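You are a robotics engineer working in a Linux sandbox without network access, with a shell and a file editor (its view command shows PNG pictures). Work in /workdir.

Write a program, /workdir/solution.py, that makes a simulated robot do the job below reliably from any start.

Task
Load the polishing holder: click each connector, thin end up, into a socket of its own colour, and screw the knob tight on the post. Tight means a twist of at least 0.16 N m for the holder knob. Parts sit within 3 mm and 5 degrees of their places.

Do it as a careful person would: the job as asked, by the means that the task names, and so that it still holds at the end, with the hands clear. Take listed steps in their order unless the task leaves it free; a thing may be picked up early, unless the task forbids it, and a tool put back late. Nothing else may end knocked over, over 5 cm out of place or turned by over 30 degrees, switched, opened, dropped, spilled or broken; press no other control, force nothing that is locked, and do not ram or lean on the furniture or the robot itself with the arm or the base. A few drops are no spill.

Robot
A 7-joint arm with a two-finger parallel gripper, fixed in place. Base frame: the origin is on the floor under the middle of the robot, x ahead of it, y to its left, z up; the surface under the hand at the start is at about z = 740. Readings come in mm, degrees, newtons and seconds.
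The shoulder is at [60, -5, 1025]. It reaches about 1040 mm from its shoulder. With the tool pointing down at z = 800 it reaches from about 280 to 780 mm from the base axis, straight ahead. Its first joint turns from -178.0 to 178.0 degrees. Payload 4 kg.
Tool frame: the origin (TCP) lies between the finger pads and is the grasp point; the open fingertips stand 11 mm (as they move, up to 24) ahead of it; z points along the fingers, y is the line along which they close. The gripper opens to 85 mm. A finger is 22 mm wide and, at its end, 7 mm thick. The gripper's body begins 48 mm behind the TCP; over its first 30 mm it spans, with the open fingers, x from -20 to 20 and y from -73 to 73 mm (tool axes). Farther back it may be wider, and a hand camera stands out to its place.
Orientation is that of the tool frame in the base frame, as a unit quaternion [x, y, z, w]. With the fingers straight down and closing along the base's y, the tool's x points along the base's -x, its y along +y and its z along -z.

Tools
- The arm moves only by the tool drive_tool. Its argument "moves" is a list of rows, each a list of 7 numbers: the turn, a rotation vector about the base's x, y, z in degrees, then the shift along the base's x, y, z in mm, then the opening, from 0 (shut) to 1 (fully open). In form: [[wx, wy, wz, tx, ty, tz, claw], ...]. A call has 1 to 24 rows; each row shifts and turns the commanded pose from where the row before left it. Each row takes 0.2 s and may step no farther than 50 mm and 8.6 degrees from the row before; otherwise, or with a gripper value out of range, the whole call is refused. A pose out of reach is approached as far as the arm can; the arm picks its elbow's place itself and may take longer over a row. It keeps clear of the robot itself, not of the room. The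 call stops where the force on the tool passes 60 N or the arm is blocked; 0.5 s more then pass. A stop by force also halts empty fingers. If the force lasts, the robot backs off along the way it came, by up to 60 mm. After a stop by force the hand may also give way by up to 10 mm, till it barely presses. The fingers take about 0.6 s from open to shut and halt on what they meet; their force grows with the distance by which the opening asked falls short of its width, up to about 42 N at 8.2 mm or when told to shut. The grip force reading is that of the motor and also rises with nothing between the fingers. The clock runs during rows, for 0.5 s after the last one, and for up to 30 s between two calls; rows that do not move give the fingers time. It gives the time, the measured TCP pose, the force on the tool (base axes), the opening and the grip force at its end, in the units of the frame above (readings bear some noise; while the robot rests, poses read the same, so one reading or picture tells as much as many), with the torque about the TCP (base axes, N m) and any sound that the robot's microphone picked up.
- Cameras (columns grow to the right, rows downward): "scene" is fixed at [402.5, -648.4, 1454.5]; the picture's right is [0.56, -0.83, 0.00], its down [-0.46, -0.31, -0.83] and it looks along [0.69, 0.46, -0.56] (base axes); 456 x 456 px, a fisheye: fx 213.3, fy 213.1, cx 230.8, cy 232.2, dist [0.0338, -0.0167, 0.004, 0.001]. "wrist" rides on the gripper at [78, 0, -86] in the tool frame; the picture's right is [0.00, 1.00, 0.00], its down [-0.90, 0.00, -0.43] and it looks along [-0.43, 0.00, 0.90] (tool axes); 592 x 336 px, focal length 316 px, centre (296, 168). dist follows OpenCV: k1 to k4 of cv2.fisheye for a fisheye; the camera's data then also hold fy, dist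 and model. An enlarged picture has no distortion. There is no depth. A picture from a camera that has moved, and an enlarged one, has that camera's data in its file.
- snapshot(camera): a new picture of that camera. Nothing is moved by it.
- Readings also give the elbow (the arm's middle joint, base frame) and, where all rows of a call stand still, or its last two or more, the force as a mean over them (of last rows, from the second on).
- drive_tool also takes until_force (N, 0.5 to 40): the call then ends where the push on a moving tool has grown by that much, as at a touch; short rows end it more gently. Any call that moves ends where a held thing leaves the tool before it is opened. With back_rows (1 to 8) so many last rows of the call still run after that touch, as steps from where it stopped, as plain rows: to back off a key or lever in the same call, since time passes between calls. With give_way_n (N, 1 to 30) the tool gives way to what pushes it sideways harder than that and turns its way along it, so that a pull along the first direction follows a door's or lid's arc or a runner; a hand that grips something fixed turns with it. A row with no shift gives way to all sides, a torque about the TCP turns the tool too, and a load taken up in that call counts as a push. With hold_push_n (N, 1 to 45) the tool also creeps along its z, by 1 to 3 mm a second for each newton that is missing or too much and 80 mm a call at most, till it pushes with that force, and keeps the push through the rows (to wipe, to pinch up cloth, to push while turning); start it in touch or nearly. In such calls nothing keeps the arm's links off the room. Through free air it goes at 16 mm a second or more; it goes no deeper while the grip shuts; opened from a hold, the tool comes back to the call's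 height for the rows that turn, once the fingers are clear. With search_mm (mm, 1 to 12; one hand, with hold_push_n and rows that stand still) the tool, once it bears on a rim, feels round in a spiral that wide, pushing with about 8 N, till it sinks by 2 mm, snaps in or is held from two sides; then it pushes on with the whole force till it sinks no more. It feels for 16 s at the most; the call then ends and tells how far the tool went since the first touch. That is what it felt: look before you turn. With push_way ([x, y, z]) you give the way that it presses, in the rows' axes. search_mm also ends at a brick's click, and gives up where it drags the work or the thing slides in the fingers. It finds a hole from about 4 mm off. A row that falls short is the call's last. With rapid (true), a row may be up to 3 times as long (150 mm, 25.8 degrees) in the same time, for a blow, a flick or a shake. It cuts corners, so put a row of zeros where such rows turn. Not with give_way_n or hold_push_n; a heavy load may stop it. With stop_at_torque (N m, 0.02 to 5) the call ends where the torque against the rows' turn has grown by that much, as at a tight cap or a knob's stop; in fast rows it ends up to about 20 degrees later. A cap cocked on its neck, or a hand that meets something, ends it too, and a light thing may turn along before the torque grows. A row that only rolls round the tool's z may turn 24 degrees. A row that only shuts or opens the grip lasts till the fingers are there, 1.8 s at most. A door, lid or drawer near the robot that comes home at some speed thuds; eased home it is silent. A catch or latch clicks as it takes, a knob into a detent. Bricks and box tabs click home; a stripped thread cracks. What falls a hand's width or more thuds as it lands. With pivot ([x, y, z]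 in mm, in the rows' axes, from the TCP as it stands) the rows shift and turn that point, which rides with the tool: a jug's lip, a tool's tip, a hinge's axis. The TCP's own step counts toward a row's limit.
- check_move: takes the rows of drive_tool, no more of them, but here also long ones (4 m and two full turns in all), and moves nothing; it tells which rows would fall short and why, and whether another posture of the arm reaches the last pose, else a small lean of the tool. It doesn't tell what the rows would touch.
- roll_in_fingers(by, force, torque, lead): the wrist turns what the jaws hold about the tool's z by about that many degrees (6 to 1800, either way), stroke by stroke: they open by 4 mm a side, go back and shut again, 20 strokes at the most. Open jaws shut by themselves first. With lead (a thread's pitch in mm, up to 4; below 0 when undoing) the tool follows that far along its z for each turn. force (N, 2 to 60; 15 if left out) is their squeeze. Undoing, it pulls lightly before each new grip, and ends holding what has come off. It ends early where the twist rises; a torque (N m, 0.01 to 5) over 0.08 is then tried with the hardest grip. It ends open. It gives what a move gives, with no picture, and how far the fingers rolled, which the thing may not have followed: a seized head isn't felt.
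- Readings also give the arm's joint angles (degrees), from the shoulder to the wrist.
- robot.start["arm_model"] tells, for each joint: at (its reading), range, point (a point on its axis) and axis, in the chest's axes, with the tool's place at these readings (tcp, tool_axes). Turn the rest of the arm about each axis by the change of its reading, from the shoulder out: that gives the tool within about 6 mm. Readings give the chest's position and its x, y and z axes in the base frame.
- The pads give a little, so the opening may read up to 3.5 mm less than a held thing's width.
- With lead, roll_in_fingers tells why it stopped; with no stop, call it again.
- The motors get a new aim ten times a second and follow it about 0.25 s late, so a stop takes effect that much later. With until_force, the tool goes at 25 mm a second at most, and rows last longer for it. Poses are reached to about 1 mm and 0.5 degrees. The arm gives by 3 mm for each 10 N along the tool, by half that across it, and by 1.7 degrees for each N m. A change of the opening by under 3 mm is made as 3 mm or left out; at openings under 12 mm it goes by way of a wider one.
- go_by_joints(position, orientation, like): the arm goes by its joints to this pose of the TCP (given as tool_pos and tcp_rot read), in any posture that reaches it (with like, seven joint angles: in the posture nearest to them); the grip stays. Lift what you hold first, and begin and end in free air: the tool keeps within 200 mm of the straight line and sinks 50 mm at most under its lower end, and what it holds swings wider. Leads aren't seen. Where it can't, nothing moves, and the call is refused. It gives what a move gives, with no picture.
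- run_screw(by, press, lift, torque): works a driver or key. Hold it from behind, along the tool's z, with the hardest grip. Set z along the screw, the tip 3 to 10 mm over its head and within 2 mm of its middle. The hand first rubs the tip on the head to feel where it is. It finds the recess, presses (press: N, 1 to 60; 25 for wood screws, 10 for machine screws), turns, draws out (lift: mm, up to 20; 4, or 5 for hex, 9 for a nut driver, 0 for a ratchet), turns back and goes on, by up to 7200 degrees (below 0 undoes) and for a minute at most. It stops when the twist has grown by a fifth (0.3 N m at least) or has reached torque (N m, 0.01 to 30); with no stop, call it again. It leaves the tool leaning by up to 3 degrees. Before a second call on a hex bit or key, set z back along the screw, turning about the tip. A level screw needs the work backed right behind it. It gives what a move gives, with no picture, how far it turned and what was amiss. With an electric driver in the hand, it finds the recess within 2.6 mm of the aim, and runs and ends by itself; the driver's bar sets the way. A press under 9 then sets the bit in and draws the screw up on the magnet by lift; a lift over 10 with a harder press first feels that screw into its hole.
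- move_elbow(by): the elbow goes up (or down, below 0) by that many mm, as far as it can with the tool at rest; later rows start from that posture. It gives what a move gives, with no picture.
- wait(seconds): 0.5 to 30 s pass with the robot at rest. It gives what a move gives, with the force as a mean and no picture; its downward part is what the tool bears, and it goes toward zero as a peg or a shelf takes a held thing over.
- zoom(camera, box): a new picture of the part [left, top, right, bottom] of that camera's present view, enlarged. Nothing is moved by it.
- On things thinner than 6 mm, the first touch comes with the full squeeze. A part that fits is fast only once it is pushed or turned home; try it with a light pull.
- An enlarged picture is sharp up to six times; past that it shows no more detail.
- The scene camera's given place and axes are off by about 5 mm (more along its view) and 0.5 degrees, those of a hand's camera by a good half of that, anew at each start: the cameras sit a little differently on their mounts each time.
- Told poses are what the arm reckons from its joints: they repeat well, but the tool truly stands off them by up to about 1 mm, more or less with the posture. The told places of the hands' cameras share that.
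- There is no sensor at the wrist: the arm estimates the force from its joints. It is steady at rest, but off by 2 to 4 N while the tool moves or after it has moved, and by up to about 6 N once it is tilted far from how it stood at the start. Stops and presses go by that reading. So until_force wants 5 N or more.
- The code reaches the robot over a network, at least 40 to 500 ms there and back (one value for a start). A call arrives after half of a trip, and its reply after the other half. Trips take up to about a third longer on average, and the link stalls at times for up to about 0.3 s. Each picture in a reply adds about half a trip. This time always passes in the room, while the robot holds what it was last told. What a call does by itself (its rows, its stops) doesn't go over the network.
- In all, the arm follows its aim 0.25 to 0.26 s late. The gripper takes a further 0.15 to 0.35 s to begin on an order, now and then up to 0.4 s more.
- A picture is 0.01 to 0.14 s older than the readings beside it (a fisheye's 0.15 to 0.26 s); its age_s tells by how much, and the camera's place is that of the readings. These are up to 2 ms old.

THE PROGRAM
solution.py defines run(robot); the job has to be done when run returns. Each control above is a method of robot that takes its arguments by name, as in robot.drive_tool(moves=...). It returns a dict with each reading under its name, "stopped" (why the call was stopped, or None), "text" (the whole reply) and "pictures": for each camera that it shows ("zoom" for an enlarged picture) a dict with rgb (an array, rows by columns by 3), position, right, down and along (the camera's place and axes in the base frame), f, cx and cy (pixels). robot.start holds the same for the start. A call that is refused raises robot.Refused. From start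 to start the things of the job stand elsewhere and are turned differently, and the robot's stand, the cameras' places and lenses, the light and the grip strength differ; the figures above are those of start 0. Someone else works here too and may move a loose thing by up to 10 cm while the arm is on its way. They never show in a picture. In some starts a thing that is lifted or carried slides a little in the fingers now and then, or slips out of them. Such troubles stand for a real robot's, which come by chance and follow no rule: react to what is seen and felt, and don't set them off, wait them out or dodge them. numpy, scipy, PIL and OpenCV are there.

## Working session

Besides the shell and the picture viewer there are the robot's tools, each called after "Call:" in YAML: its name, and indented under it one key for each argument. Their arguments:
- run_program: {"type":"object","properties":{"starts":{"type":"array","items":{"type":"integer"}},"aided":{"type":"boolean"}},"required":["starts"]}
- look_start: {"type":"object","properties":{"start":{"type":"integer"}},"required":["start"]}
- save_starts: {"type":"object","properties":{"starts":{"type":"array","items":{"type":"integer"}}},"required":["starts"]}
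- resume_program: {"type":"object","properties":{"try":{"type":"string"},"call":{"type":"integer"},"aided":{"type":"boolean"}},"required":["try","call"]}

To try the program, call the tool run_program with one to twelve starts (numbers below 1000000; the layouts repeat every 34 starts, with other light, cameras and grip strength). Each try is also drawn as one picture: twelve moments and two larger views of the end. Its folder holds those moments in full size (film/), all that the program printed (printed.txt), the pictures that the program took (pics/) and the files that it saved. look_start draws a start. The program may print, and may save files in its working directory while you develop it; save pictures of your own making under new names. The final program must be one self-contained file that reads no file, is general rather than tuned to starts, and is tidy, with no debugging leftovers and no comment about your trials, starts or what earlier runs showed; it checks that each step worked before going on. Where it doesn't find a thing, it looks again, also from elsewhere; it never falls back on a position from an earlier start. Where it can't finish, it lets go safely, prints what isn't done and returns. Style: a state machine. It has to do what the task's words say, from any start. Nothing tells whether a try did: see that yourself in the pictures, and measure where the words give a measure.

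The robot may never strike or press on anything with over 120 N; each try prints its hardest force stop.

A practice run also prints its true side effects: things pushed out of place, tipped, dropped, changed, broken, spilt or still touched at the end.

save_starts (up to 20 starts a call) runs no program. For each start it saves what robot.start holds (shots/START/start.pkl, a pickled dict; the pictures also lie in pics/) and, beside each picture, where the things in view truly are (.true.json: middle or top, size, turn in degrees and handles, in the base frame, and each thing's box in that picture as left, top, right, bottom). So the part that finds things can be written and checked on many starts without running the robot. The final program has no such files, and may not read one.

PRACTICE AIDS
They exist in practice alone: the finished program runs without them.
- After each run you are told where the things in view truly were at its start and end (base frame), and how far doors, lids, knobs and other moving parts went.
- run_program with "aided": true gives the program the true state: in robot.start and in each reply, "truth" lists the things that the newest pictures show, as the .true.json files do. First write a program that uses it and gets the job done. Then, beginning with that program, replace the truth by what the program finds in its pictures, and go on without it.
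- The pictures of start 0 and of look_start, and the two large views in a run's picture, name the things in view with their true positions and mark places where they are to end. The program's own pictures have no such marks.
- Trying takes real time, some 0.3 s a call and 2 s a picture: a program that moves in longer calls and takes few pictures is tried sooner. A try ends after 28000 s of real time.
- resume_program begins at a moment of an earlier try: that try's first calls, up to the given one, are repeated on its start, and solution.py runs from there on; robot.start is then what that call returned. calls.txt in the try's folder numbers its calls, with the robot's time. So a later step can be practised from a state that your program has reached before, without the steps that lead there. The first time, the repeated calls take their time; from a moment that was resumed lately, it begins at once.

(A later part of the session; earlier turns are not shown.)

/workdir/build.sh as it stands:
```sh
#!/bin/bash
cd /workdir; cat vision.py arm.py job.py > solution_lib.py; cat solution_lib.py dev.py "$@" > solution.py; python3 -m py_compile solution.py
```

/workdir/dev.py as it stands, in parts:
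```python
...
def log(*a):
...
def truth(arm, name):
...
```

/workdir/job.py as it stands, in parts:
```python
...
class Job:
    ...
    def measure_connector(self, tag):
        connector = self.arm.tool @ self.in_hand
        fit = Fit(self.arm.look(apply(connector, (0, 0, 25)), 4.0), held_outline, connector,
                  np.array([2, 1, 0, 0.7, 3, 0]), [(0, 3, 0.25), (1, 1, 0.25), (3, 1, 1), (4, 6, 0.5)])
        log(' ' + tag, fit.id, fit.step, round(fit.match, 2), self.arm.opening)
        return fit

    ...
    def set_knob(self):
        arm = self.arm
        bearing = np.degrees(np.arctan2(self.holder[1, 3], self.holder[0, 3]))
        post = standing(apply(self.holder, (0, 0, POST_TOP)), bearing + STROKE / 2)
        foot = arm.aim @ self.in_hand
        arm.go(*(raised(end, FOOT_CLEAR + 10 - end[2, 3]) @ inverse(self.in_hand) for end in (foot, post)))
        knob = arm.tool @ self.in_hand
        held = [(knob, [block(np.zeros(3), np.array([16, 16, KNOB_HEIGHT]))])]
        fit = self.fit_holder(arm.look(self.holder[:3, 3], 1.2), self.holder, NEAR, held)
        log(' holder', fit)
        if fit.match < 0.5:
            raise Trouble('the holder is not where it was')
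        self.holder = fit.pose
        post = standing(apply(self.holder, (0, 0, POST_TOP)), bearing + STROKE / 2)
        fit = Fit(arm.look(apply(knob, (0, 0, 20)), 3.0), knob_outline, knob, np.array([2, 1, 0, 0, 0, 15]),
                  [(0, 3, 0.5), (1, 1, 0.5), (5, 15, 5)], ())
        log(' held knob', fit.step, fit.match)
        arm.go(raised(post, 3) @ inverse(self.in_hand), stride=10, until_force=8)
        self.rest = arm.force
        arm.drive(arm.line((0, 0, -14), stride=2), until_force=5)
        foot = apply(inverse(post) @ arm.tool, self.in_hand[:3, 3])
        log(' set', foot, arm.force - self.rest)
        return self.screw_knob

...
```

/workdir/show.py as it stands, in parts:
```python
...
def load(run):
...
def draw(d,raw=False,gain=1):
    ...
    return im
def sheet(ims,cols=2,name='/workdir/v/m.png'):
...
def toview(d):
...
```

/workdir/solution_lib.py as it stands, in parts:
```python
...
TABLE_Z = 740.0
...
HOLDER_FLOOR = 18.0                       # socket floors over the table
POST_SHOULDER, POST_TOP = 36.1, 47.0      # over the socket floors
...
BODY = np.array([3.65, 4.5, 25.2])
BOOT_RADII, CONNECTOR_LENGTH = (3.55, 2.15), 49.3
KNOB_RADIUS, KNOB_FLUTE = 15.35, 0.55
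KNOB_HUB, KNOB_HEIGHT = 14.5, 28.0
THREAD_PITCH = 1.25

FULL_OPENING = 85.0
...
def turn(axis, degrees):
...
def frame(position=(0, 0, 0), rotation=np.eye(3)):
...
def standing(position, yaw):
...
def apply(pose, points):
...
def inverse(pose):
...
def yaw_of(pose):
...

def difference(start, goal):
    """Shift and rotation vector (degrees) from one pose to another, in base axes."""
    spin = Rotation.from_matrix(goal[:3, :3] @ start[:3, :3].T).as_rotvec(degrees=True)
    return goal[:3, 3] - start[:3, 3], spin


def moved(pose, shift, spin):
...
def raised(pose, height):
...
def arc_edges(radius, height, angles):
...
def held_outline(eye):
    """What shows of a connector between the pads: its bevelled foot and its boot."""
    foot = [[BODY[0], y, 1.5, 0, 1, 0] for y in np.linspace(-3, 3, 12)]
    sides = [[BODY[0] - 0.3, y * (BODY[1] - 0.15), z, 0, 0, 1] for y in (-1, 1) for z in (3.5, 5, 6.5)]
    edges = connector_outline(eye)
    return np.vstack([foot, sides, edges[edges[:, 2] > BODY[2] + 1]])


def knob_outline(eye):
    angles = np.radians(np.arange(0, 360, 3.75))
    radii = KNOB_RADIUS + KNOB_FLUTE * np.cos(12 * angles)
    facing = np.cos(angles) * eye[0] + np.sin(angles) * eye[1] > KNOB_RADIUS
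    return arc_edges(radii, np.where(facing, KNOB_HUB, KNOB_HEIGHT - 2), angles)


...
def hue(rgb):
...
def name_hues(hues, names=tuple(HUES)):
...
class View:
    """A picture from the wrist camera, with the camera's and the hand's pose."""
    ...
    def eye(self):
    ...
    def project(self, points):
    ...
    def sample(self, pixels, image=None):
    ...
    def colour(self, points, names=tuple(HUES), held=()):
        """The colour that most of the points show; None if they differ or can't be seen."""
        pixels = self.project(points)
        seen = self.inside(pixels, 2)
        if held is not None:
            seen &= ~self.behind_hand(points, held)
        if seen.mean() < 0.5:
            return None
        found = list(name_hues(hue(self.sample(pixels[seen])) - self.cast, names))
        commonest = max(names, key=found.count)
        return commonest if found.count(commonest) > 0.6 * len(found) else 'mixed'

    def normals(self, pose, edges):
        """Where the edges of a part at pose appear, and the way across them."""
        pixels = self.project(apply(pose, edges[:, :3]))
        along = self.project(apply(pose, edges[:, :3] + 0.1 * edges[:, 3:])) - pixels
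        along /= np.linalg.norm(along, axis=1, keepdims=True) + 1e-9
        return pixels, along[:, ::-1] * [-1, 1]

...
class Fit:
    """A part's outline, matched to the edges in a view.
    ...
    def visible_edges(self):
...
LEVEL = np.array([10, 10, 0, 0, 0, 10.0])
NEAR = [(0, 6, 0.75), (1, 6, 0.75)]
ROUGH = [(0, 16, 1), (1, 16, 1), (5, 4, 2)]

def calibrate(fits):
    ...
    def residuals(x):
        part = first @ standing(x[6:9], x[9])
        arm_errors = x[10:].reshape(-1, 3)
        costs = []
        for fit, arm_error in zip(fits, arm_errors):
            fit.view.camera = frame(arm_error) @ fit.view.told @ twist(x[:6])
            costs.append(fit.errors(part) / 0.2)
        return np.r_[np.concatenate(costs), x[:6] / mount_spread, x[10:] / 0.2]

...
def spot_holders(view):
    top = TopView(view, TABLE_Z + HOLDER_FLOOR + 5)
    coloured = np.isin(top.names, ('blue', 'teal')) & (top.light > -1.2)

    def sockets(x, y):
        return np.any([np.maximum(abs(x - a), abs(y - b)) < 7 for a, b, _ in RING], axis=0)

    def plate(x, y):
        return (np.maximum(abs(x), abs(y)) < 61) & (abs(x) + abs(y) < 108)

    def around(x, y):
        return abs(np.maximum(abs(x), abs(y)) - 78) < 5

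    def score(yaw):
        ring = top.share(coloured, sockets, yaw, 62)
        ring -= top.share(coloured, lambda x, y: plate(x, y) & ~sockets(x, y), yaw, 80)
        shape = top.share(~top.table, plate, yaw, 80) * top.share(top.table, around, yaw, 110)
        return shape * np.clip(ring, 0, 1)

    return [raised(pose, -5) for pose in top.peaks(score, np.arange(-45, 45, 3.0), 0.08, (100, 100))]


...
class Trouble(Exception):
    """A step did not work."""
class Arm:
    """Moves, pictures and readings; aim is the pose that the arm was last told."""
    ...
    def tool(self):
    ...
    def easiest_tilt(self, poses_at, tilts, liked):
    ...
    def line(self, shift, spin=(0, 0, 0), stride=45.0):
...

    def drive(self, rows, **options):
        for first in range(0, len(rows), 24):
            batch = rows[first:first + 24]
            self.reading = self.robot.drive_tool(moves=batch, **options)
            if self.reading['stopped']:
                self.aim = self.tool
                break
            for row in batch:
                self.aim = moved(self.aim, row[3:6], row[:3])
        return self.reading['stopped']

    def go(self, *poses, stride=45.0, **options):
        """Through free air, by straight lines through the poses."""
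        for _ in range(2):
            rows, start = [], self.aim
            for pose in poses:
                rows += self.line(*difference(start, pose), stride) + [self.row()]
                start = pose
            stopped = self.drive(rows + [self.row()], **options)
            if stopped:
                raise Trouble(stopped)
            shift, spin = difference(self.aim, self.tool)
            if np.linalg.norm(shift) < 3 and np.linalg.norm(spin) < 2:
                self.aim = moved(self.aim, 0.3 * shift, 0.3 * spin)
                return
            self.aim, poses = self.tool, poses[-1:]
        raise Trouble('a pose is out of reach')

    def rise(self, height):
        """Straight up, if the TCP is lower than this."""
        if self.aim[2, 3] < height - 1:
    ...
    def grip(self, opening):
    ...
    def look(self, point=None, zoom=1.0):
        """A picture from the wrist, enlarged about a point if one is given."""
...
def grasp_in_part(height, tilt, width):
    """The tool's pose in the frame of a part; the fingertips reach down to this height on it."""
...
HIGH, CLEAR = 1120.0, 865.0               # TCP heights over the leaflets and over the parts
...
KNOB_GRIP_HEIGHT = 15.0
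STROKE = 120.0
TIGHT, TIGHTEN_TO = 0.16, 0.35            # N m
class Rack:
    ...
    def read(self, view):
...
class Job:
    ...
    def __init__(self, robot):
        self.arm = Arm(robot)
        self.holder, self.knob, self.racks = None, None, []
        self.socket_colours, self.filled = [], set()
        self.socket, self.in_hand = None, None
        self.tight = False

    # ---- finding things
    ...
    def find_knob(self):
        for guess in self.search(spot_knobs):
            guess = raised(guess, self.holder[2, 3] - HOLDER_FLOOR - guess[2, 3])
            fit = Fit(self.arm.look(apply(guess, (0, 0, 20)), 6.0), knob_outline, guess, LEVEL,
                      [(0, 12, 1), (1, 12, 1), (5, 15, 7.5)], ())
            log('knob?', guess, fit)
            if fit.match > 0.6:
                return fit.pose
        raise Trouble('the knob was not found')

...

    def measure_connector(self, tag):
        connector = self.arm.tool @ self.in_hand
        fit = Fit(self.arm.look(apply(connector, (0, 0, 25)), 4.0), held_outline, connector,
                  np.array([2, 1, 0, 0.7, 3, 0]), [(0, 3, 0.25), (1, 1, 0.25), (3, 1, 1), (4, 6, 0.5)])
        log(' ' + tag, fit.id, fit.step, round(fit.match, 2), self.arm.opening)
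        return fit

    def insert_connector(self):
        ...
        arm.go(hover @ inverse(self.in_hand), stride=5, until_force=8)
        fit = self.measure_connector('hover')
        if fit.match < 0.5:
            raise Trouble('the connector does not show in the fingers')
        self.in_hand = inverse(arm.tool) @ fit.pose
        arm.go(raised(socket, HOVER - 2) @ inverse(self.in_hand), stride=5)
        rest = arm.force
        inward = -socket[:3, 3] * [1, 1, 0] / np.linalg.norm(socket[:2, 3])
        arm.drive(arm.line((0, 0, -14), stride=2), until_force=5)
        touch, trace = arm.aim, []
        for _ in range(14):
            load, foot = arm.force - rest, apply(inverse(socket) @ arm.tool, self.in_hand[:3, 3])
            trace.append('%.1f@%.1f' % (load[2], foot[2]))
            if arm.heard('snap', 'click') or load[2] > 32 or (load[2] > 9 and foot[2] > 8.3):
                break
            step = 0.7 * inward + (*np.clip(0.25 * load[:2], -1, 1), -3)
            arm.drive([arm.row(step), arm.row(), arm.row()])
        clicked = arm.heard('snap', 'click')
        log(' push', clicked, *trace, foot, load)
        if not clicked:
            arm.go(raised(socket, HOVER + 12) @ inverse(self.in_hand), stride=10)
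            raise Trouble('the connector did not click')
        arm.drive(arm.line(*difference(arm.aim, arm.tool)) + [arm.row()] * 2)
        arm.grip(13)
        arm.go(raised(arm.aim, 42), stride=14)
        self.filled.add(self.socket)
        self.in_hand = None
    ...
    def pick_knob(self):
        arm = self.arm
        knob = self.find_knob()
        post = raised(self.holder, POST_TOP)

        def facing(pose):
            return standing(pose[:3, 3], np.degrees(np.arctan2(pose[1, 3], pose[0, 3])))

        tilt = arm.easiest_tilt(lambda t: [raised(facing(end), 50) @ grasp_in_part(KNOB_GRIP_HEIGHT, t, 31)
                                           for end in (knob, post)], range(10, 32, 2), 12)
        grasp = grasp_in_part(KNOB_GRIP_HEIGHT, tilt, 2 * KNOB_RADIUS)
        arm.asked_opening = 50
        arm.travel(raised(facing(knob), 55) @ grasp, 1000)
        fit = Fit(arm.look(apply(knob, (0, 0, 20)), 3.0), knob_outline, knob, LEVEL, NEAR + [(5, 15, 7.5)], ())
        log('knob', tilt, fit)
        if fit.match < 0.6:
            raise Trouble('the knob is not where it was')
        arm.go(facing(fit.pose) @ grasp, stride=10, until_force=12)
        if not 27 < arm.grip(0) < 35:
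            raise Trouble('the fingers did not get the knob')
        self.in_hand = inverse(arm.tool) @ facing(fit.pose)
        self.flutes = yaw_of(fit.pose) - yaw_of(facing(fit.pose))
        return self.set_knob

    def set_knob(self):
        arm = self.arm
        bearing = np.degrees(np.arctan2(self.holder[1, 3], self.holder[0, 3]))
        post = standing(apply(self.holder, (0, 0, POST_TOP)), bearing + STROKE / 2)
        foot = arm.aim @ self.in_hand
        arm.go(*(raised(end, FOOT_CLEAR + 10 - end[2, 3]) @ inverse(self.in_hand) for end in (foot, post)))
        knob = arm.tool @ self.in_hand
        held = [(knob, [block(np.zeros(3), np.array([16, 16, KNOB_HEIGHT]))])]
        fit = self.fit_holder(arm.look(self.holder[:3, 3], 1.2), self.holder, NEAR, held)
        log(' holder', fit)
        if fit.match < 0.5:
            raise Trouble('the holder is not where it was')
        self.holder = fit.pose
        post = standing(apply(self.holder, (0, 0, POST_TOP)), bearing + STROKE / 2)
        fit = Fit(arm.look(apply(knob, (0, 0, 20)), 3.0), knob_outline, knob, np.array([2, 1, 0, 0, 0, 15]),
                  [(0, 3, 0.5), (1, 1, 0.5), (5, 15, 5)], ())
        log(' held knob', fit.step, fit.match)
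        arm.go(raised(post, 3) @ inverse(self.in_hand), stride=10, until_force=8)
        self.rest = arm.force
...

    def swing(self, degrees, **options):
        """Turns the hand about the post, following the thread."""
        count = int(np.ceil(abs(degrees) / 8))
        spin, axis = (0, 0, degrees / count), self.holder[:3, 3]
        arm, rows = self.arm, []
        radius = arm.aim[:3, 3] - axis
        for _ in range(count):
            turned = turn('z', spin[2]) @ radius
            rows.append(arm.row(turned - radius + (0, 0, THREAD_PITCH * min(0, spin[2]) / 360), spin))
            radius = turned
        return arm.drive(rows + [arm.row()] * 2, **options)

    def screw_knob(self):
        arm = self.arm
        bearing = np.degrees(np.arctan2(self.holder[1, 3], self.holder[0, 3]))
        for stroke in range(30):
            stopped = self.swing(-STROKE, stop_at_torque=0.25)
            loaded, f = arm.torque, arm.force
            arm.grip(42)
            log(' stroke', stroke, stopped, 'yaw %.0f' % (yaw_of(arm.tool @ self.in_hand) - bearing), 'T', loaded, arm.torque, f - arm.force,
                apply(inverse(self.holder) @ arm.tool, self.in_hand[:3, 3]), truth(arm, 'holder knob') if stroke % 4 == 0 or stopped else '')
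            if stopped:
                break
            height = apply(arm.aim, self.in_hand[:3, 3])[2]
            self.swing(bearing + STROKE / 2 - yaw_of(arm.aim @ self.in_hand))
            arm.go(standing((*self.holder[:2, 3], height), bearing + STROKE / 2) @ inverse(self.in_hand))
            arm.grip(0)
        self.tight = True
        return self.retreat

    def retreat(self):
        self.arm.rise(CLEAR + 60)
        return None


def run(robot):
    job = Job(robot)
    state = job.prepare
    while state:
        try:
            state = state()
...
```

```bash
cd /workdir && python3 - <<'E'
s=open('vision.py').read()
s=s.replace('''BOOT_RADII, CONNECTOR_LENGTH = (3.55, 2.15), 49.3
''','''BOOT_RADII, CONNECTOR_LENGTH = (3.55, 2.15), 49.3
BOOT_RINGS = np.array([34.4, 38.0, 41.5, 45.1])
''')
s=s.replace('''    return np.vstack([foot, sides, edges[edges[:, 2] > BODY[2] + 1]])
''','''    rings = [arc_edges(np.interp(z, (BODY[2], CONNECTOR_LENGTH), BOOT_RADII), z, np.radians([-35, 0, 35]))
             for z in np.r_[BOOT_RINGS - 0.4, BOOT_RINGS + 0.4]]
    return np.vstack([foot, foot, sides, edges[edges[:, 2] > BODY[2] + 1], *rings])
''')
s=s.replace('''    return arc_edges(radii, np.where(facing, KNOB_HUB, KNOB_HEIGHT - 2), angles)
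''','''    edges = arc_edges(radii, np.where(facing, KNOB_HUB, KNOB_HEIGHT - 2), angles)
    edges[:, 3:5] = (np.roll(edges[:, :2], -1, 0) - np.roll(edges[:, :2], 1, 0)) / 2
    return edges
''')
a=s.index("        found = list(name_hues(hue("); b=s.index("    def normals(")
s=s[:a]+'''        return str(name_hues(np.median(hue(self.sample(pixels[seen])), axis=0) - self.cast, names))

'''+s[b:]
s=s.replace("None if they differ or can't be seen","None if they can't be seen")
s=s.replace('''        return shape * np.clip(ring, 0, 1)
''','''        return shape * (1 + np.clip(ring, 0, 1))
''').replace("np.arange(-45, 45, 3.0), 0.08, (100, 100)","np.arange(-45, 45, 3.0), 0.55, (100, 100)")
s=s.replace('''x[:6] / mount_spread, x[10:] / 0.2]''','''x[:6] / mount_spread, x[10:] / 0.2,
                     (part[2, 3] - TABLE_Z - HOLDER_FLOOR) / 0.5]''')
open('vision.py','w').write(s)
s=open('arm.py').read()
a=s.index("    def drive("); b=s.index("    def go(")
s=s[:a]+'''    def drive(self, rows, **options):
        """Runs rows, in the 0.1 mm steps that the robot takes; returns why they were stopped, if they were."""
        rows = np.array(rows)
        rows[:, 3:6] = np.diff(np.round(np.cumsum(rows[:, 3:6], axis=0), 1), axis=0, prepend=0)
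        for first in range(0, len(rows), 24):
            batch = rows[first:first + 24]
            self.reading = self.robot.drive_tool(moves=batch.tolist(), **options)
            if self.reading['stopped']:
                self.aim = self.tool
                break
            for row in batch:
                self.aim = moved(self.aim, row[3:6], row[:3])
        return self.reading['stopped']

    def touch_down(self, depth):
        """Straight down till something is touched, by this much at most."""
        start = self.aim
        touched = self.drive(self.line((0, 0, -depth), stride=2), until_force=5)
        if touched:
            self.aim = raised(start, self.tool[2, 3] - start[2, 3])
        return touched

    def steady_torque(self):
        torques = []
        for _ in range(4):
            self.drive([self.row()])
            torques.append(self.torque)
        return np.mean(torques)

'''+s[b:]
open('arm.py','w').write(s)
s=open('job.py').read()
s=s.replace("arm.drive(arm.line((0, 0, -14), stride=2), until_force=5)","arm.touch_down(14)")
s=s.replace("(5, 15, 7.5)","(5, 15, 5)")
s=s.replace('''        arm.go(facing(fit.pose) @ grasp, stride=10, until_force=12)
''','''        arm.go(facing(fit.pose) @ grasp, stride=10, until_force=12)
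        fit = Fit(arm.look(apply(fit.pose, (0, 0, 20)), 3.0), knob_outline, fit.pose, LEVEL, NEAR, ())
        log(' at knob', fit)
        if fit.match < 0.6:
            arm.rise(CLEAR)
            return self.pick_knob
''')
a=s.index("    def swing("); b=s.index("    def retreat(")
s=s[:a]+'''    def swing(self, degrees, **options):
        """Turns the hand about the post, following the thread."""
        count = int(np.ceil(abs(degrees) / 8))
        spin, axis = (0, 0, degrees / count), self.holder[:3, 3]
        arm, rows = self.arm, []
        radius = arm.aim[:3, 3] - axis
        for _ in range(count):
            turned = turn('z', spin[2]) @ radius
            rows.append(arm.row(turned - radius + (0, 0, THREAD_PITCH * min(0, spin[2]) / 360), spin))
            radius = turned
        return arm.drive(rows + [arm.row()] * 2, **options)

    def regrip_knob(self):
        arm = self.arm
        bearing = bearing_of(self.holder)
        foot = apply(self.holder, (0, 0, max(POST_SHOULDER, THREAD_START - THREAD_PITCH * self.turned / 360)))

        def grasp(side, tilt):
            return standing(foot, bearing + side * STROKE / 2) @ grasp_in_part(KNOB_GRIP_HEIGHT, tilt, 31)

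        tilt = arm.easiest_tilt(lambda t: [grasp(-1, t), grasp(0, t), grasp(1, t)], range(0, 32, 2), 0)
        arm.grip(42)
        self.swing(bearing + STROKE / 2 - hand_yaw(arm.aim))
        arm.go(grasp(1, tilt))
        if not 27 < arm.grip(0) < 35:
            raise Trouble('the knob is not on the post')
        return tilt

    def screw_knob(self):
        arm = self.arm
        start = hand_yaw(arm.tool)
        stopped = self.swing(-STROKE, stop_at_torque=TIGHTEN_TO)
        self.turned += start - hand_yaw(arm.tool)
        log(' stroke', round(self.turned), stopped, 'T', arm.torque, arm.force, truth(arm, 'holder knob') if stopped else '')
        if self.turned > 3200:
            raise Trouble('the knob does not take the thread')
        self.tilt = self.regrip_knob()
        return self.tighten_knob if stopped else self.screw_knob

    def tighten_knob(self):
        arm = self.arm
        rest = arm.steady_torque()
        trace = []
        for _ in range(20):
            self.swing(-1.0)
            self.turned += 1.0
            trace.append(round(arm.torque - rest, 2))
            if arm.torque - rest > TIGHTEN_TO:
                break
        loaded = arm.steady_torque()
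        arm.grip(42)
        twist_given = loaded - arm.steady_torque()
        log(' tighten', self.tilt, str(trace), twist_given, truth(arm, 'holder'))
        if twist_given > 1.5 * TIGHT:
            self.tight = True
            return self.retreat
        self.regrip_knob()
        return self.screw_knob

'''+s[b:]
s=s.replace("        self.tight = False\n","        self.turned, self.tight = 0.0, False\n")
s=s.replace("bearing = np.degrees(np.arctan2(self.holder[1, 3], self.holder[0, 3]))","bearing = bearing_of(self.holder)").replace("np.degrees(np.arctan2(pose[1, 3], pose[0, 3]))","bearing_of(pose)")
s=s.replace("    def measure_connector","    def measure_connector")
s=s.replace("log(' push', clicked, *trace, foot, load)","log(' push', clicked, *trace, foot, load, '' if clicked else truth(arm, 'conn'))")
open('job.py','w').write(s)
s=open('vision.py').read()
s=s.replace('''def difference(''','''def bearing_of(pose):
    return np.degrees(np.arctan2(pose[1, 3], pose[0, 3]))


def hand_yaw(tool):
    return np.degrees(np.arctan2(tool[0, 1], -tool[1, 1]))


def difference(''').replace("THREAD_PITCH = 1.25\n","THREAD_START, THREAD_PITCH = 43.7, 1.25\n")
open('vision.py','w').write(s)
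E
./build.sh; cat > t2.py <<'E'
from show import *
from solution_lib import *
import time
np.set_printoptions(precision=2,suppress=True,linewidth=200)
out=[];t0=time.time()
for run in sorted(glob.glob('runs/013*')):
  for d in load(run):
    if d['kind']=='held_outline':
        f=Fit(toview(d),held_outline,d['guess'],np.array([2, 1, 0, 0.7, 3, 0]), [(0, 3, 0.25), (1, 1, 0.25), (3, 1, 1), (4, 6, 0.5)])
        out.append([*f.step,f.match])
    if d['kind']=='knob_outline':
        f=Fit(toview(d),knob_outline,d['guess'],LEVEL,[(0,6,.75),(1,6,.75),(5,15,5)],()); print('knob',d['match'],f.match)
out=np.array(out); print(out.mean(0),out.std(0),out.min(0),out.max(0),time.time()-t0,sep='\n')
for run in sorted(glob.glob('runs/013*')):
  import json
  for p in sorted(glob.glob(run+'/pics/*wrist.png'))[1:6:2]:
    j=json.load(open(p[:-3]+'json')); 
    if 'position' not in j: print(j); break
    j['rgb']=cv2.imread(p)[...,::-1]; j.setdefault('f',j.get('fx'))
    v=View(j,np.eye(4),np.eye(4),85); m=frame((78,0,-86),np.array([[0,1,0],[-.9,0,-.43],[-.43,0,.9]]).T); v.tool=v.told@inverse(m)
    print(p,[(q[:2,3],yaw_of(q)) for q in spot_holders(v)])
E
python3 t2.py
```

```text
knob 0.7083333333333334 0.9583333333333334
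knob 0.65625 0.7291666666666666
knob 0.6744186046511628 0.9058823529411765
knob 0.7395833333333334 0.8541666666666666
knob 0.8229166666666666 0.96875
knob 0.6309523809523809 0.6235294117647059
knob 0.78125 0.8645833333333334
knob 0.7083333333333334 0.71875
knob 0.9390243902439024 0.9634146341463414
knob 0.7604166666666666 0.8333333333333334
knob 0.7916666666666666 0.90625
knob 0.9375 0.9479166666666666
knob 0.90625 0.9791666666666666
knob 0.8977272727272727 0.9090909090909091
[ 0.04 -0.07 -0.   -0.08  0.28 -0.    0.98]
[0.62 0.48 0.   0.89 0.93 0.   0.02]
[-0.57 -1.08 -0.   -1.76 -0.14 -0.    0.9 ]
[3.08 1.19 0.   1.17 5.94 0.   1.  ]
12.037353754043579
runs/013_start1/pics/004_wrist.png [(array([638., 116.]), np.float64(6.000000000000001)), (array([814.,  24.]), np.float64(-6.000000000000001)), (array([802., 348.]), np.float64(21.0))]
runs/013_start1/pics/009_wrist.png [(array([638., 118.]), np.float64(6.000000000000001)), (array([804., 332.]), np.float64(18.0))]
runs/013_start1/pics/026_wrist.png [(array([638., 116.]), np.float64(6.000000000000001)), (array([814.,  24.]), np.float64(-6.000000000000001)), (array([802., 348.]), np.float64(21.0))]
runs/013_start12/pics/004_wrist.png [(array([800.,  46.]), np.float64(15.000000000000002))]
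runs/013_start12/pics/021_wrist.png [(array([800.,  46.]), np.float64(15.000000000000002))]
runs/013_start12/pics/330_wrist.png [(array([804.,  50.]), np.float64(9.0))]
runs/013_start2/pics/004_wrist.png [(array([656., 108.]), np.float64(-6.000000000000001))]
runs/013_start2/pics/009_wrist.png [(array([660., 110.]), np.float64(-6.000000000000001))]
runs/013_start2/pics/026_wrist.png [(array([656., 108.]), np.float64(-6.000000000000001))]
runs/013_start3/pics/004_wrist.png [(array([700., 152.]), np.float64(12.0))]
runs/013_start3/pics/009_wrist.png [(array([700., 156.]), np.float64(12.0))]
runs/013_start3/pics/026_wrist.png [(array([700., 152.]), np.float64(9.0))]
runs/013_start4/pics/004_wrist.png [(array([686.,   6.]), np.float64(3.0000000000000004))]
runs/013_start4/pics/009_wrist.png [(array([690.,   6.]), np.float64(3.0000000000000004))]
runs/013_start4/pics/306_wrist.png [(array([692.,   2.]), np.float64(3.0000000000000004))]
runs/013_start5/pics/004_wrist.png [(array([640.,  70.]), np.float64(6.000000000000001))]
runs/013_start5/pics/009_wrist.png [(array([642.,  68.]), np.float64(3.0000000000000004))]
runs/013_start5/pics/014_wrist.png [(array([644.,  70.]), np.float64(3.0000000000000004))]
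```

```bash
cd /workdir && python3 - <<'E'
s=open('vision.py').read()
s=s.replace("(np.maximum(abs(x), abs(y)) < 61) & (abs(x) + abs(y) < 108)","(np.maximum(abs(x), abs(y)) < 64) & (abs(x) + abs(y) < 112)").replace("abs(np.maximum(abs(x), abs(y)) - 78) < 5","abs(np.maximum(abs(x), abs(y)) - 74) < 5").replace("(5, 4, 2)]","(5, 8, 2)]")
open('vision.py','w').write(s)
E
./build.sh; cat > t2.py <<'E'
from show import *
from solution_lib import *
np.set_printoptions(precision=2,suppress=True,linewidth=200)
ims=[]
for run in sorted(glob.glob('runs/013*')):
  for d in load(run):
    if d['kind']=='held_outline':
        v=toview(d);f=Fit(v,held_outline,d['guess'],np.array([2, 1, 0, 0.7, 3, 0]), [(0, 3, 0.25), (1, 1, 0.25), (3, 1, 1), (4, 6, 0.5)])
        if abs(f.step[0])>1 or abs(f.step[4])>1:
            print(run,d['id'],f.step,f.match); d['model']=v.project(apply(f.pose,f.visible_edges()[:,:3])); d['found']=f.found; ims.append(draw(d,gain=1.6))
sheet(ims)
E
python3 t2.py
```

```text
runs/013_start12 12 [ 1.35  0.12  0.   -1.04 -0.02  0.  ] 0.9878048780487805
runs/013_start2 39 [ 3.08  1.19  0.   -0.65  4.49  0.  ] 0.9024390243902439
runs/013_start2 42 [2.84 0.44 0.   1.03 5.94 0.  ] 0.926829268292683
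```

View /workdir/v/m.png

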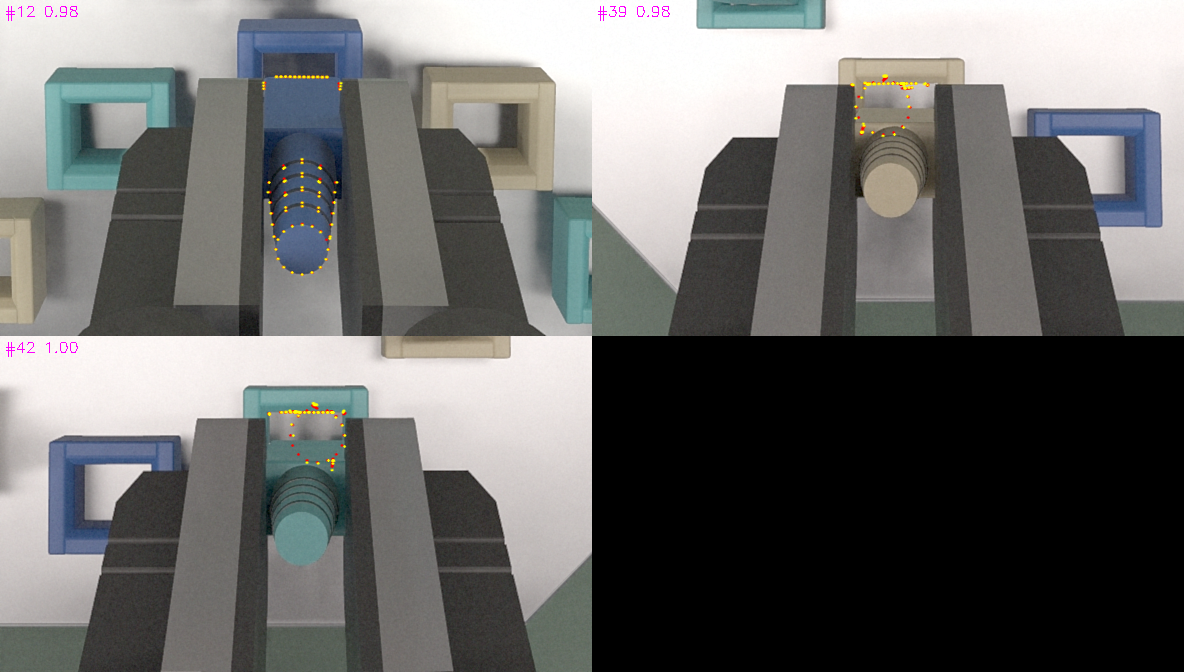

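```bash
cd /workdir && cat >> dev.py <<'E'
class _Spy:
    def __init__(s, r): s.r, s.truth = r, r.start.get('truth', [])
    def __getattr__(s, k):
        f = getattr(s.r, k)
        if k not in ('zoom', 'snapshot'): return f
        def g(**kw):
            out = f(**kw); s.truth = out.get('truth', []); return out
        return g
_arm_init = Arm.__init__
def _ai(self, robot): _arm_init(self, _Spy(robot))
Arm.__init__ = _ai
def true_near(arm, pose, name, lift=24.6):
    T = [t for t in arm.robot.truth if name in t['name']]
    if not T: return ''
    t = min(T, key=lambda t: np.linalg.norm(t['centre'] - apply(pose, (0, 0, lift))))
    return f"true {apply(inverse(pose), t['centre']) - (0, 0, lift)} tilt {t['tilt']}"
E
python3 - <<'E'
s=open('job.py').read()
s=s.replace("[(0, 3, 0.25), (1, 1, 0.25), (3, 1, 1), (4, 6, 0.5)]","[(0, 2, 0.25), (1, 1, 0.25), (3, 1, 1), (4, 2, 0.5)]")
s=s.replace("round(fit.match, 2), self.arm.opening)","round(fit.match, 2), self.arm.opening, true_near(self.arm, connector, 'connector'))")
s=s.replace("log(' held knob', fit.step, fit.match)","log(' held knob', fit.id, fit.step, fit.match, true_near(arm, knob, 'knob', 14))")
open('job.py','w').write(s)
E
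./build.sh
```

```text
(no output)
```

Call:
run_program:
  starts: [5,6,7,8,10,13,14,22,28]
  aided: true

```text
start 5: the program ran to its end; ended at 211 s after 127 calls; force stops 0; side effects: none; picture: runs/015_start5/film.png
truly, at the start (base frame, mm): polishing holder middle [646.0, 72.0, 772.0], turned -86.0 degrees; blue connector middle [573.0, 226.0, 772.0], turned -103.0 degrees; beige connector middle [564.0, -82.0, 772.0], turned -82.0 degrees; teal connector middle [602.0, 350.0, 772.0], turned -103.0 degrees; blue connector middle [573.0, -145.0, 772.0], turned -82.0 degrees; beige connector middle [595.0, 319.0, 772.0], turned -103.0 degrees; teal connector middle [565.0, 195.0, 772.0], turned -103.0 degrees; blue connector middle [582.0, -209.0, 772.0], turned -82.0 degrees; beige connector middle [587.0, 288.0, 772.0], turned -103.0 degrees; teal connector middle [569.0, -114.0, 772.0], turned -82.0 degrees; blue connector middle [580.0, 257.0, 772.0], turned -103.0 degrees; beige connector middle [578.0, -177.0, 772.0], turned -82.0 degrees; teal connector middle [560.0, -50.0, 772.0], turned -82.0 degrees; holder knob middle [797.0, -64.0, 754.0], turned -11.0 degrees; connector rack middle [584.0, 272.0, 748.0], turned -103.0 degrees; connector rack middle [571.0, -130.0, 748.0], turned -82.0 degrees
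truly, at the end (base frame, mm): polishing holder middle [646.0, 72.0, 772.0], turned -86.0 degrees; blue connector middle [573.0, 226.0, 772.0], turned -103.0 degrees; beige connector middle [667.0, 116.0, 783.0], turned -86.0 degrees; blue connector middle [660.0, 156.0, 744.0], turned 87.0 degrees; beige connector middle [595.0, 319.0, 772.0], turned -103.0 degrees; teal connector middle [565.0, 195.0, 772.0], turned -103.0 degrees; blue connector middle [694.0, 76.0, 783.0], turned -85.0 degrees; beige connector middle [587.0, 288.0, 772.0], turned -103.0 degrees; teal connector middle [685.0, 99.0, 783.0], turned -86.0 degrees; blue connector middle [580.0, 257.0, 772.0], turned -103.0 degrees; beige connector middle [689.0, 51.0, 783.0], turned -86.0 degrees; teal connector middle [673.0, 33.0, 783.0], turned -86.0 degrees; holder knob middle [797.0, -64.0, 754.0], turned -11.0 degrees; connector rack middle [584.0, 272.0, 748.0], turned -103.0 degrees; connector rack middle [568.0, -129.0, 748.0], turned -82.0 degrees; leaflet middle [940.0, 121.0, 873.0], turned -87.0 degrees

start 6: the program ran to its end; ended at 699 s after 379 calls; force stops 0; side effects: none; picture: runs/015_start6/film.png
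truly, at the start (base frame, mm): polishing holder middle [598.0, 63.0, 772.0], turned -90.0 degrees; blue connector middle [409.0, 176.0, 772.0], turned -94.0 degrees; beige connector middle [430.0, 31.0, 772.0], turned -99.0 degrees; teal connector middle [418.0, 304.0, 772.0], turned -94.0 degrees; blue connector middle [421.0, -32.0, 772.0], turned -99.0 degrees; beige connector middle [416.0, 272.0, 772.0], turned -94.0 degrees; teal connector middle [406.0, 144.0, 772.0], turned -94.0 degrees; blue connector middle [411.0, -95.0, 772.0], turned -99.0 degrees; beige connector middle [413.0, 240.0, 772.0], turned -94.0 degrees; teal connector middle [426.0, -1.0, 772.0], turned -99.0 degrees; blue connector middle [411.0, 208.0, 772.0], turned -94.0 degrees; beige connector middle [416.0, -64.0, 772.0], turned -99.0 degrees; teal connector middle [435.0, 63.0, 772.0], turned -99.0 degrees; holder knob middle [643.0, -126.0, 754.0], turned -122.0 degrees; connector rack middle [423.0, -16.0, 748.0], turned -99.0 degrees; connector rack middle [412.0, 224.0, 748.0], turned -94.0 degrees
truly, at the end (base frame, mm): polishing holder middle [598.0, 63.0, 772.0], turned -90.0 degrees; blue connector middle [599.0, 15.0, 783.0], turned -90.0 degrees; beige connector middle [622.0, 104.0, 783.0], turned -89.0 degrees; teal connector middle [557.0, 38.0, 783.0], turned -90.0 degrees; blue connector middle [598.0, 111.0, 783.0], turned -90.0 degrees; beige connector middle [557.0, 87.0, 783.0], turned -90.0 degrees; teal connector middle [574.0, 104.0, 783.0], turned -89.0 degrees; blue connector middle [646.0, 63.0, 783.0], turned -90.0 degrees; beige connector middle [575.0, 21.0, 783.0], turned -89.0 degrees; teal connector middle [640.0, 87.0, 783.0], turned -90.0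 degrees; blue connector middle [550.0, 62.0, 783.0], turned -89.0 degrees; beige connector middle [640.0, 39.0, 783.0], turned -90.0 degrees; teal connector middle [623.0, 21.0, 783.0], turned -90.0 degrees; holder knob middle [598.0, 63.0, 808.0], turned -44.0 degrees; leaflet middle [818.0, 90.0, 873.0], turned -84.0 degrees; connector rack middle [422.0, -16.0, 748.0], turned -99.0 degrees

start 7: the program ran to its end; ended at 348 s after 227 calls; force stops 0; side effects: none; picture: runs/015_start7/film.png
truly, at the start (base frame, mm): polishing holder middle [603.0, 99.0, 772.0], turned -81.0 degrees; blue connector middle [555.0, 292.0, 772.0], turned -55.0 degrees; beige connector middle [453.0, -28.0, 772.0], turned -97.0 degrees; teal connector middle [482.0, 398.0, 772.0], turned -55.0 degrees; beige connector middle [500.0, 371.0, 772.0], turned -55.0 degrees; teal connector middle [573.0, 266.0, 772.0], turned -55.0 degrees; beige connector middle [518.0, 345.0, 772.0], turned -55.0 degrees; teal connector middle [449.0, -60.0, 772.0], turned -97.0 degrees; blue connector middle [537.0, 319.0, 772.0], turned -55.0 degrees; teal connector middle [457.0, 4.0, 772.0], turned -97.0 degrees; holder knob middle [677.0, -68.0, 754.0], turned 129.0 degrees; connector rack middle [527.0, 332.0, 748.0], turned -55.0 degrees; leaflet middle [824.0, 192.0, 873.0], turned -82.0 degrees
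truly, at the end (base frame, mm): polishing holder middle [603.0, 99.0, 772.0], turned -81.0 degrees; blue connector middle [650.0, 106.0, 783.0], turned -82.0 degrees; beige connector middle [558.0, 116.0, 783.0], turned -82.0 degrees; teal connector middle [633.0, 61.0, 783.0], turned -82.0 degrees; blue connector middle [610.0, 51.0, 782.0], turned -81.0 degrees; beige connector middle [620.0, 143.0, 783.0], turned -83.0 degrees; teal connector middle [640.0, 129.0, 783.0], turned -82.0 degrees; beige connector middle [648.0, 81.0, 783.0], turned -82.0 degrees; teal connector middle [573.0, 136.0, 783.0], turned -82.0 degrees; blue connector middle [596.0, 146.0, 784.0], turned -82.0 degrees; beige connector middle [585.0, 54.0, 783.0], turned -82.0 degrees; teal connector middle [565.0, 69.0, 783.0], turned -82.0 degrees; holder knob middle [677.0, -68.0, 754.0], turned 129.0 degrees; connector rack middle [445.0, -75.0, 748.0], turned -97.0 degrees; leaflet middle [824.0, 192.0, 873.0], turned -82.0 degrees; connector rack middle [525.0, 331.0, 748.0], turned -56.0 degrees

start 8: the program ran to its end; ended at 700 s after 391 calls; force stops 0; side effects: none; picture: runs/015_start8/film.png
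truly, at the start (base frame, mm): polishing holder middle [731.0, 114.0, 772.0], turned -91.0 degrees; blue connector middle [689.0, 298.0, 772.0], turned -59.0 degrees; beige connector middle [581.0, 80.0, 772.0], turned -101.0 degrees; teal connector middle [624.0, 409.0, 772.0], turned -59.0 degrees; blue connector middle [569.0, 18.0, 772.0], turned -101.0 degrees; beige connector middle [640.0, 381.0, 772.0], turned -59.0 degrees; teal connector middle [705.0, 271.0, 772.0], turned -59.0 degrees; blue connector middle [556.0, -45.0, 772.0], turned -101.0 degrees; beige connector middle [656.0, 354.0, 772.0], turned -59.0 degrees; teal connector middle [575.0, 49.0, 772.0], turned -101.0 degrees; blue connector middle [673.0, 326.0, 772.0], turned -59.0 degrees; beige connector middle [562.0, -14.0, 772.0], turned -101.0 degrees; teal connector middle [587.0, 112.0, 772.0], turned -101.0 degrees; holder knob middle [837.0, 11.0, 754.0], turned -92.0 degrees; connector rack middle [572.0, 33.0, 748.0], turned -101.0 degrees; connector rack middle [664.0, 340.0, 748.0], turned -59.0 degrees
truly, at the end (base frame, mm): polishing holder middle [731.0, 114.0, 772.0], turned -91.0 degrees; blue connector middle [731.0, 66.0, 783.0], turned -91.0 degrees; beige connector middle [756.0, 156.0, 783.0], turned -91.0 degrees; teal connector middle [689.0, 91.0, 783.0], turned -90.0 degrees; blue connector middle [732.0, 162.0, 783.0], turned -90.0 degrees; beige connector middle [690.0, 139.0, 783.0], turned -91.0 degrees; teal connector middle [708.0, 156.0, 783.0], turned -90.0 degrees; blue connector middle [779.0, 114.0, 783.0], turned -91.0 degrees; beige connector middle [707.0, 73.0, 783.0], turned -90.0 degrees; teal connector middle [773.0, 138.0, 783.0], turned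 -90.0 degrees; blue connector middle [683.0, 115.0, 783.0], turned -90.0 degrees; beige connector middle [773.0, 90.0, 783.0], turned -91.0 degrees; teal connector middle [755.0, 72.0, 783.0], turned -90.0 degrees; holder knob middle [731.0, 114.0, 808.0], turned -24.0 degrees; connector rack middle [569.0, 34.0, 748.0], turned -101.0 degrees; leaflet middle [995.0, 26.0, 873.0], turned -96.0 degrees

start 10: the program ran to its end; ended at 58 s after 29 calls; force stops 0; side effects: ph blue2 is still touched; picture: runs/015_start10/film.png
truly, at the start (base frame, mm): polishing holder middle [570.0, 5.0, 772.0], turned -84.0 degrees; blue connector middle [503.0, 149.0, 772.0], turned -67.0 degrees; beige connector middle [587.0, -170.0, 772.0], turned -125.0 degrees; blue connector middle [550.0, -222.0, 772.0], turned -125.0 degrees; teal connector middle [515.0, 120.0, 772.0], turned -67.0 degrees; blue connector middle [513.0, -274.0, 772.0], turned -125.0 degrees; teal connector middle [569.0, -196.0, 772.0], turned -125.0 degrees; beige connector middle [532.0, -248.0, 772.0], turned -125.0 degrees; teal connector middle [606.0, -144.0, 772.0], turned -125.0 degrees; holder knob middle [711.0, -199.0, 754.0], turned 155.0 degrees; connector rack middle [560.0, -209.0, 748.0], turned -125.0 degrees; rubber strip middle [520.0, -515.0, 744.0], turned -88.0 degrees; brass ring bar middle [575.0, -520.0, 744.0], turned -94.0 degrees
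truly, at the end (base frame, mm): polishing holder middle [628.0, -16.0, 772.0], turned -86.0 degrees; blue connector middle [503.0, 149.0, 772.0], turned -67.0 degrees; beige connector middle [587.0, -170.0, 772.0], turned -126.0 degrees; teal connector middle [515.0, 120.0, 772.0], turned -67.0 degrees; blue connector middle [618.0, 10.0, 845.0], turned -84.0 degrees; beige connector middle [477.0, 208.0, 772.0], turned -67.0 degrees; teal connector middle [569.0, -196.0, 772.0], turned -126.0 degrees; blue connector middle [490.0, 179.0, 772.0], turned -67.0 degrees; teal connector middle [606.0, -144.0, 772.0], turned -126.0 degrees; holder knob middle [711.0, -199.0, 754.0], turned 155.0 degrees; connector rack middle [483.0, 193.0, 748.0], turned -67.0 degrees; connector rack middle [559.0, -209.0, 748.0], turned -126.0 degrees; leaflet middle [877.0, -1.0, 873.0], turned -91.0 degrees

start 13: the program ran to its end; ended at 616 s after 373 calls; force stops 0; side effects: none; picture: runs/015_start13/film.png
truly, at the start (base frame, mm): polishing holder middle [536.0, 69.0, 772.0], turned -95.0 degrees; blue connector middle [542.0, 219.0, 772.0], turned -124.0 degrees; teal connector middle [613.0, 325.0, 772.0], turned -124.0 degrees; beige connector middle [595.0, 298.0, 772.0], turned -124.0 degrees; teal connector middle [524.0, 192.0, 772.0], turned -124.0 degrees; beige connector middle [577.0, 272.0, 772.0], turned -124.0 degrees; blue connector middle [560.0, 245.0, 772.0], turned -124.0 degrees; holder knob middle [632.0, -112.0, 754.0], turned -120.0 degrees; connector rack middle [569.0, 259.0, 748.0], turned -124.0 degrees
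truly, at the end (base frame, mm): polishing holder middle [535.0, 69.0, 772.0], turned -95.0 degrees; blue connector middle [531.0, 21.0, 783.0], turned -95.0 degrees; beige connector middle [563.0, 108.0, 783.0], turned -95.0 degrees; teal connector middle [492.0, 48.0, 783.0], turned -95.0 degrees; blue connector middle [539.0, 117.0, 783.0], turned -94.0 degrees; beige connector middle [496.0, 96.0, 783.0], turned -95.0 degrees; teal connector middle [515.0, 112.0, 783.0], turned -95.0 degrees; blue connector middle [583.0, 65.0, 783.0], turned -95.0 degrees; beige connector middle [508.0, 29.0, 784.0], turned -95.0 degrees; teal connector middle [579.0, 89.0, 783.0], turned -95.0 degrees; blue connector middle [488.0, 73.0, 783.0], turned -95.0 degrees; beige connector middle [575.0, 41.0, 783.0], turned -95.0 degrees; teal connector middle [556.0, 25.0, 783.0], turned -95.0 degrees; holder knob middle [535.0, 69.0, 808.0], turned -42.0 degrees; connector rack middle [566.0, 256.0, 748.0], turned -124.0 degrees; leaflet middle [794.0, -53.0, 873.0], turned -86.0 degrees

start 14: the program ran to its end; ended at 688 s after 396 calls; force stops 0; side effects: none; picture: runs/015_start14/film.png
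truly, at the start (base frame, mm): polishing holder middle [684.0, 111.0, 772.0], turned -111.0 degrees; blue connector middle [550.0, 277.0, 772.0], turned -106.0 degrees; beige connector middle [657.0, -93.0, 772.0], turned -108.0 degrees; teal connector middle [586.0, 400.0, 772.0], turned -106.0 degrees; blue connector middle [637.0, -153.0, 772.0], turned -108.0 degrees; beige connector middle [577.0, 369.0, 772.0], turned -106.0 degrees; teal connector middle [541.0, 246.0, 772.0], turned -106.0 degrees; blue connector middle [617.0, -214.0, 772.0], turned -108.0 degrees; beige connector middle [568.0, 339.0, 772.0], turned -106.0 degrees; teal connector middle [647.0, -123.0, 772.0], turned -108.0 degrees; blue connector middle [559.0, 308.0, 772.0], turned -106.0 degrees; beige connector middle [627.0, -184.0, 772.0], turned -108.0 degrees; holder knob middle [446.0, -23.0, 754.0], turned 176.0 degrees; connector rack middle [564.0, 323.0, 748.0], turned -106.0 degrees
truly, at the end (base frame, mm): polishing holder middle [684.0, 111.0, 772.0], turned -112.0 degrees; blue connector middle [666.0, 66.0, 783.0], turned -111.0 degrees; beige connector middle [722.0, 141.0, 783.0], turned -111.0 degrees; teal connector middle [637.0, 104.0, 783.0], turned -112.0 degrees; blue connector middle [702.0, 155.0, 783.0], turned -112.0 degrees; beige connector middle [654.0, 148.0, 783.0], turned -112.0 degrees; teal connector middle [677.0, 158.0, 783.0], turned -111.0 degrees; blue connector middle [729.0, 93.0, 783.0], turned -111.0 degrees; beige connector middle [646.0, 81.0, 783.0], turned -112.0 degrees; teal connector middle [732.0, 118.0, 783.0], turned -112.0 degrees; blue connector middle [639.0, 128.0, 783.0], turned -111.0 degrees; beige connector middle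 [714.0, 73.0, 783.0], turned -111.0 degrees; teal connector middle [691.0, 63.0, 783.0], turned -112.0 degrees; holder knob middle [684.0, 111.0, 808.0], turned -112.0 degrees; leaflet middle [940.0, 134.0, 873.0], turned -87.0 degrees; connector rack middle [562.0, 320.0, 748.0], turned -106.0 degrees

start 22: the program ran to its end; ended at 630 s after 386 calls; force stops 0; side effects: none; picture: runs/015_start22/film.png
truly, at the start (base frame, mm): polishing holder middle [737.0, 22.0, 772.0], turned -90.0 degrees; blue connector middle [678.0, 172.0, 772.0], turned -67.0 degrees; beige connector middle [703.0, -160.0, 772.0], turned -90.0 degrees; blue connector middle [703.0, -224.0, 772.0], turned -90.0 degrees; teal connector middle [691.0, 143.0, 772.0], turned -67.0 degrees; blue connector middle [703.0, -288.0, 772.0], turned -90.0 degrees; teal connector middle [703.0, -192.0, 772.0], turned -90.0 degrees; beige connector middle [703.0, -256.0, 772.0], turned -90.0 degrees; teal connector middle [703.0, -128.0, 772.0], turned -90.0 degrees; holder knob middle [857.0, -188.0, 754.0], turned -98.0 degrees; connector rack middle [703.0, -208.0, 748.0], turned -90.0 degrees
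truly, at the end (base frame, mm): polishing holder middle [737.0, 22.0, 772.0], turned -90.0 degrees; blue connector middle [785.0, 22.0, 783.0], turned -90.0 degrees; beige connector middle [695.0, 46.0, 783.0], turned -90.0 degrees; teal connector middle [761.0, -19.0, 783.0], turned -90.0 degrees; blue connector middle [689.0, 22.0, 783.0], turned -90.0 degrees; beige connector middle [761.0, 64.0, 783.0], turned -90.0 degrees; teal connector middle [778.0, 46.0, 783.0], turned -90.0 degrees; blue connector middle [737.0, -26.0, 783.0], turned -90.0 degrees; beige connector middle [778.0, -2.0, 783.0], turned -90.0 degrees; teal connector middle [713.0, 64.0, 783.0], turned -90.0 degrees; blue connector middle [737.0, 70.0, 783.0], turned -90.0 degrees; beige connector middle [713.0, -19.0, 783.0], turned -90.0 degrees; teal connector middle [695.0, -2.0, 783.0], turned -90.0 degrees; holder knob middle [737.0, 22.0, 808.0], turned -21.0 degrees; connector rack middle [656.0, 216.0, 748.0], turned -67.0 degrees; connector rack middle [700.0, -206.0, 748.0], turned -90.0 degrees

start 28: the program ran to its end; ended at 846 s after 479 calls; force stops 0; side effects: none; picture: runs/015_start28/film.png
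truly, at the start (base frame, mm): polishing holder middle [540.0, 59.0, 772.0], turned -72.0 degrees; blue connector middle [540.0, 262.0, 772.0], turned -65.0 degrees; beige connector middle [596.0, -111.0, 772.0], turned -114.0 degrees; blue connector middle [569.0, -169.0, 772.0], turned -114.0 degrees; teal connector middle [553.0, 233.0, 772.0], turned -65.0 degrees; blue connector middle [543.0, -228.0, 772.0], turned -114.0 degrees; beige connector middle [513.0, 320.0, 772.0], turned -65.0 degrees; teal connector middle [583.0, -140.0, 772.0], turned -114.0 degrees; blue connector middle [527.0, 291.0, 772.0], turned -65.0 degrees; beige connector middle [556.0, -199.0, 772.0], turned -114.0 degrees; teal connector middle [609.0, -82.0, 772.0], turned -114.0 degrees; holder knob middle [432.0, -78.0, 754.0], turned -73.0 degrees; connector rack middle [576.0, -155.0, 748.0], turned -114.0 degrees; leaflet middle [787.0, 148.0, 873.0], turned -88.0 degrees; connector rack middle [520.0, 306.0, 748.0], turned -65.0 degrees
truly, at the end (base frame, mm): polishing holder middle [540.0, 59.0, 772.0], turned -72.0 degrees; blue connector middle [554.0, 14.0, 783.0], turned -73.0 degrees; beige connector middle [550.0, 106.0, 783.0], turned -73.0 degrees; teal connector middle [507.0, 24.0, 783.0], turned -73.0 degrees; blue connector middle [525.0, 105.0, 783.0], turned -73.0 degrees; beige connector middle [493.0, 70.0, 783.0], turned -73.0 degrees; teal connector middle [504.0, 92.0, 783.0], turned -73.0 degrees; blue connector middle [585.0, 74.0, 783.0], turned -73.0 degrees; beige connector middle [529.0, 13.0, 783.0], turned -73.0 degrees; teal connector middle [572.0, 95.0, 782.0], turned -73.0 degrees; blue connector middle [494.0, 45.0, 783.0], turned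 -73.0 degrees; beige connector middle [587.0, 49.0, 783.0], turned -73.0 degrees; teal connector middle [575.0, 27.0, 783.0], turned -73.0 degrees; holder knob middle [540.0, 59.0, 808.0], turned 6.0 degrees; leaflet middle [787.0, 148.0, 873.0], turned -88.0 degrees; connector rack middle [573.0, -153.0, 748.0], turned -115.0 degrees
```

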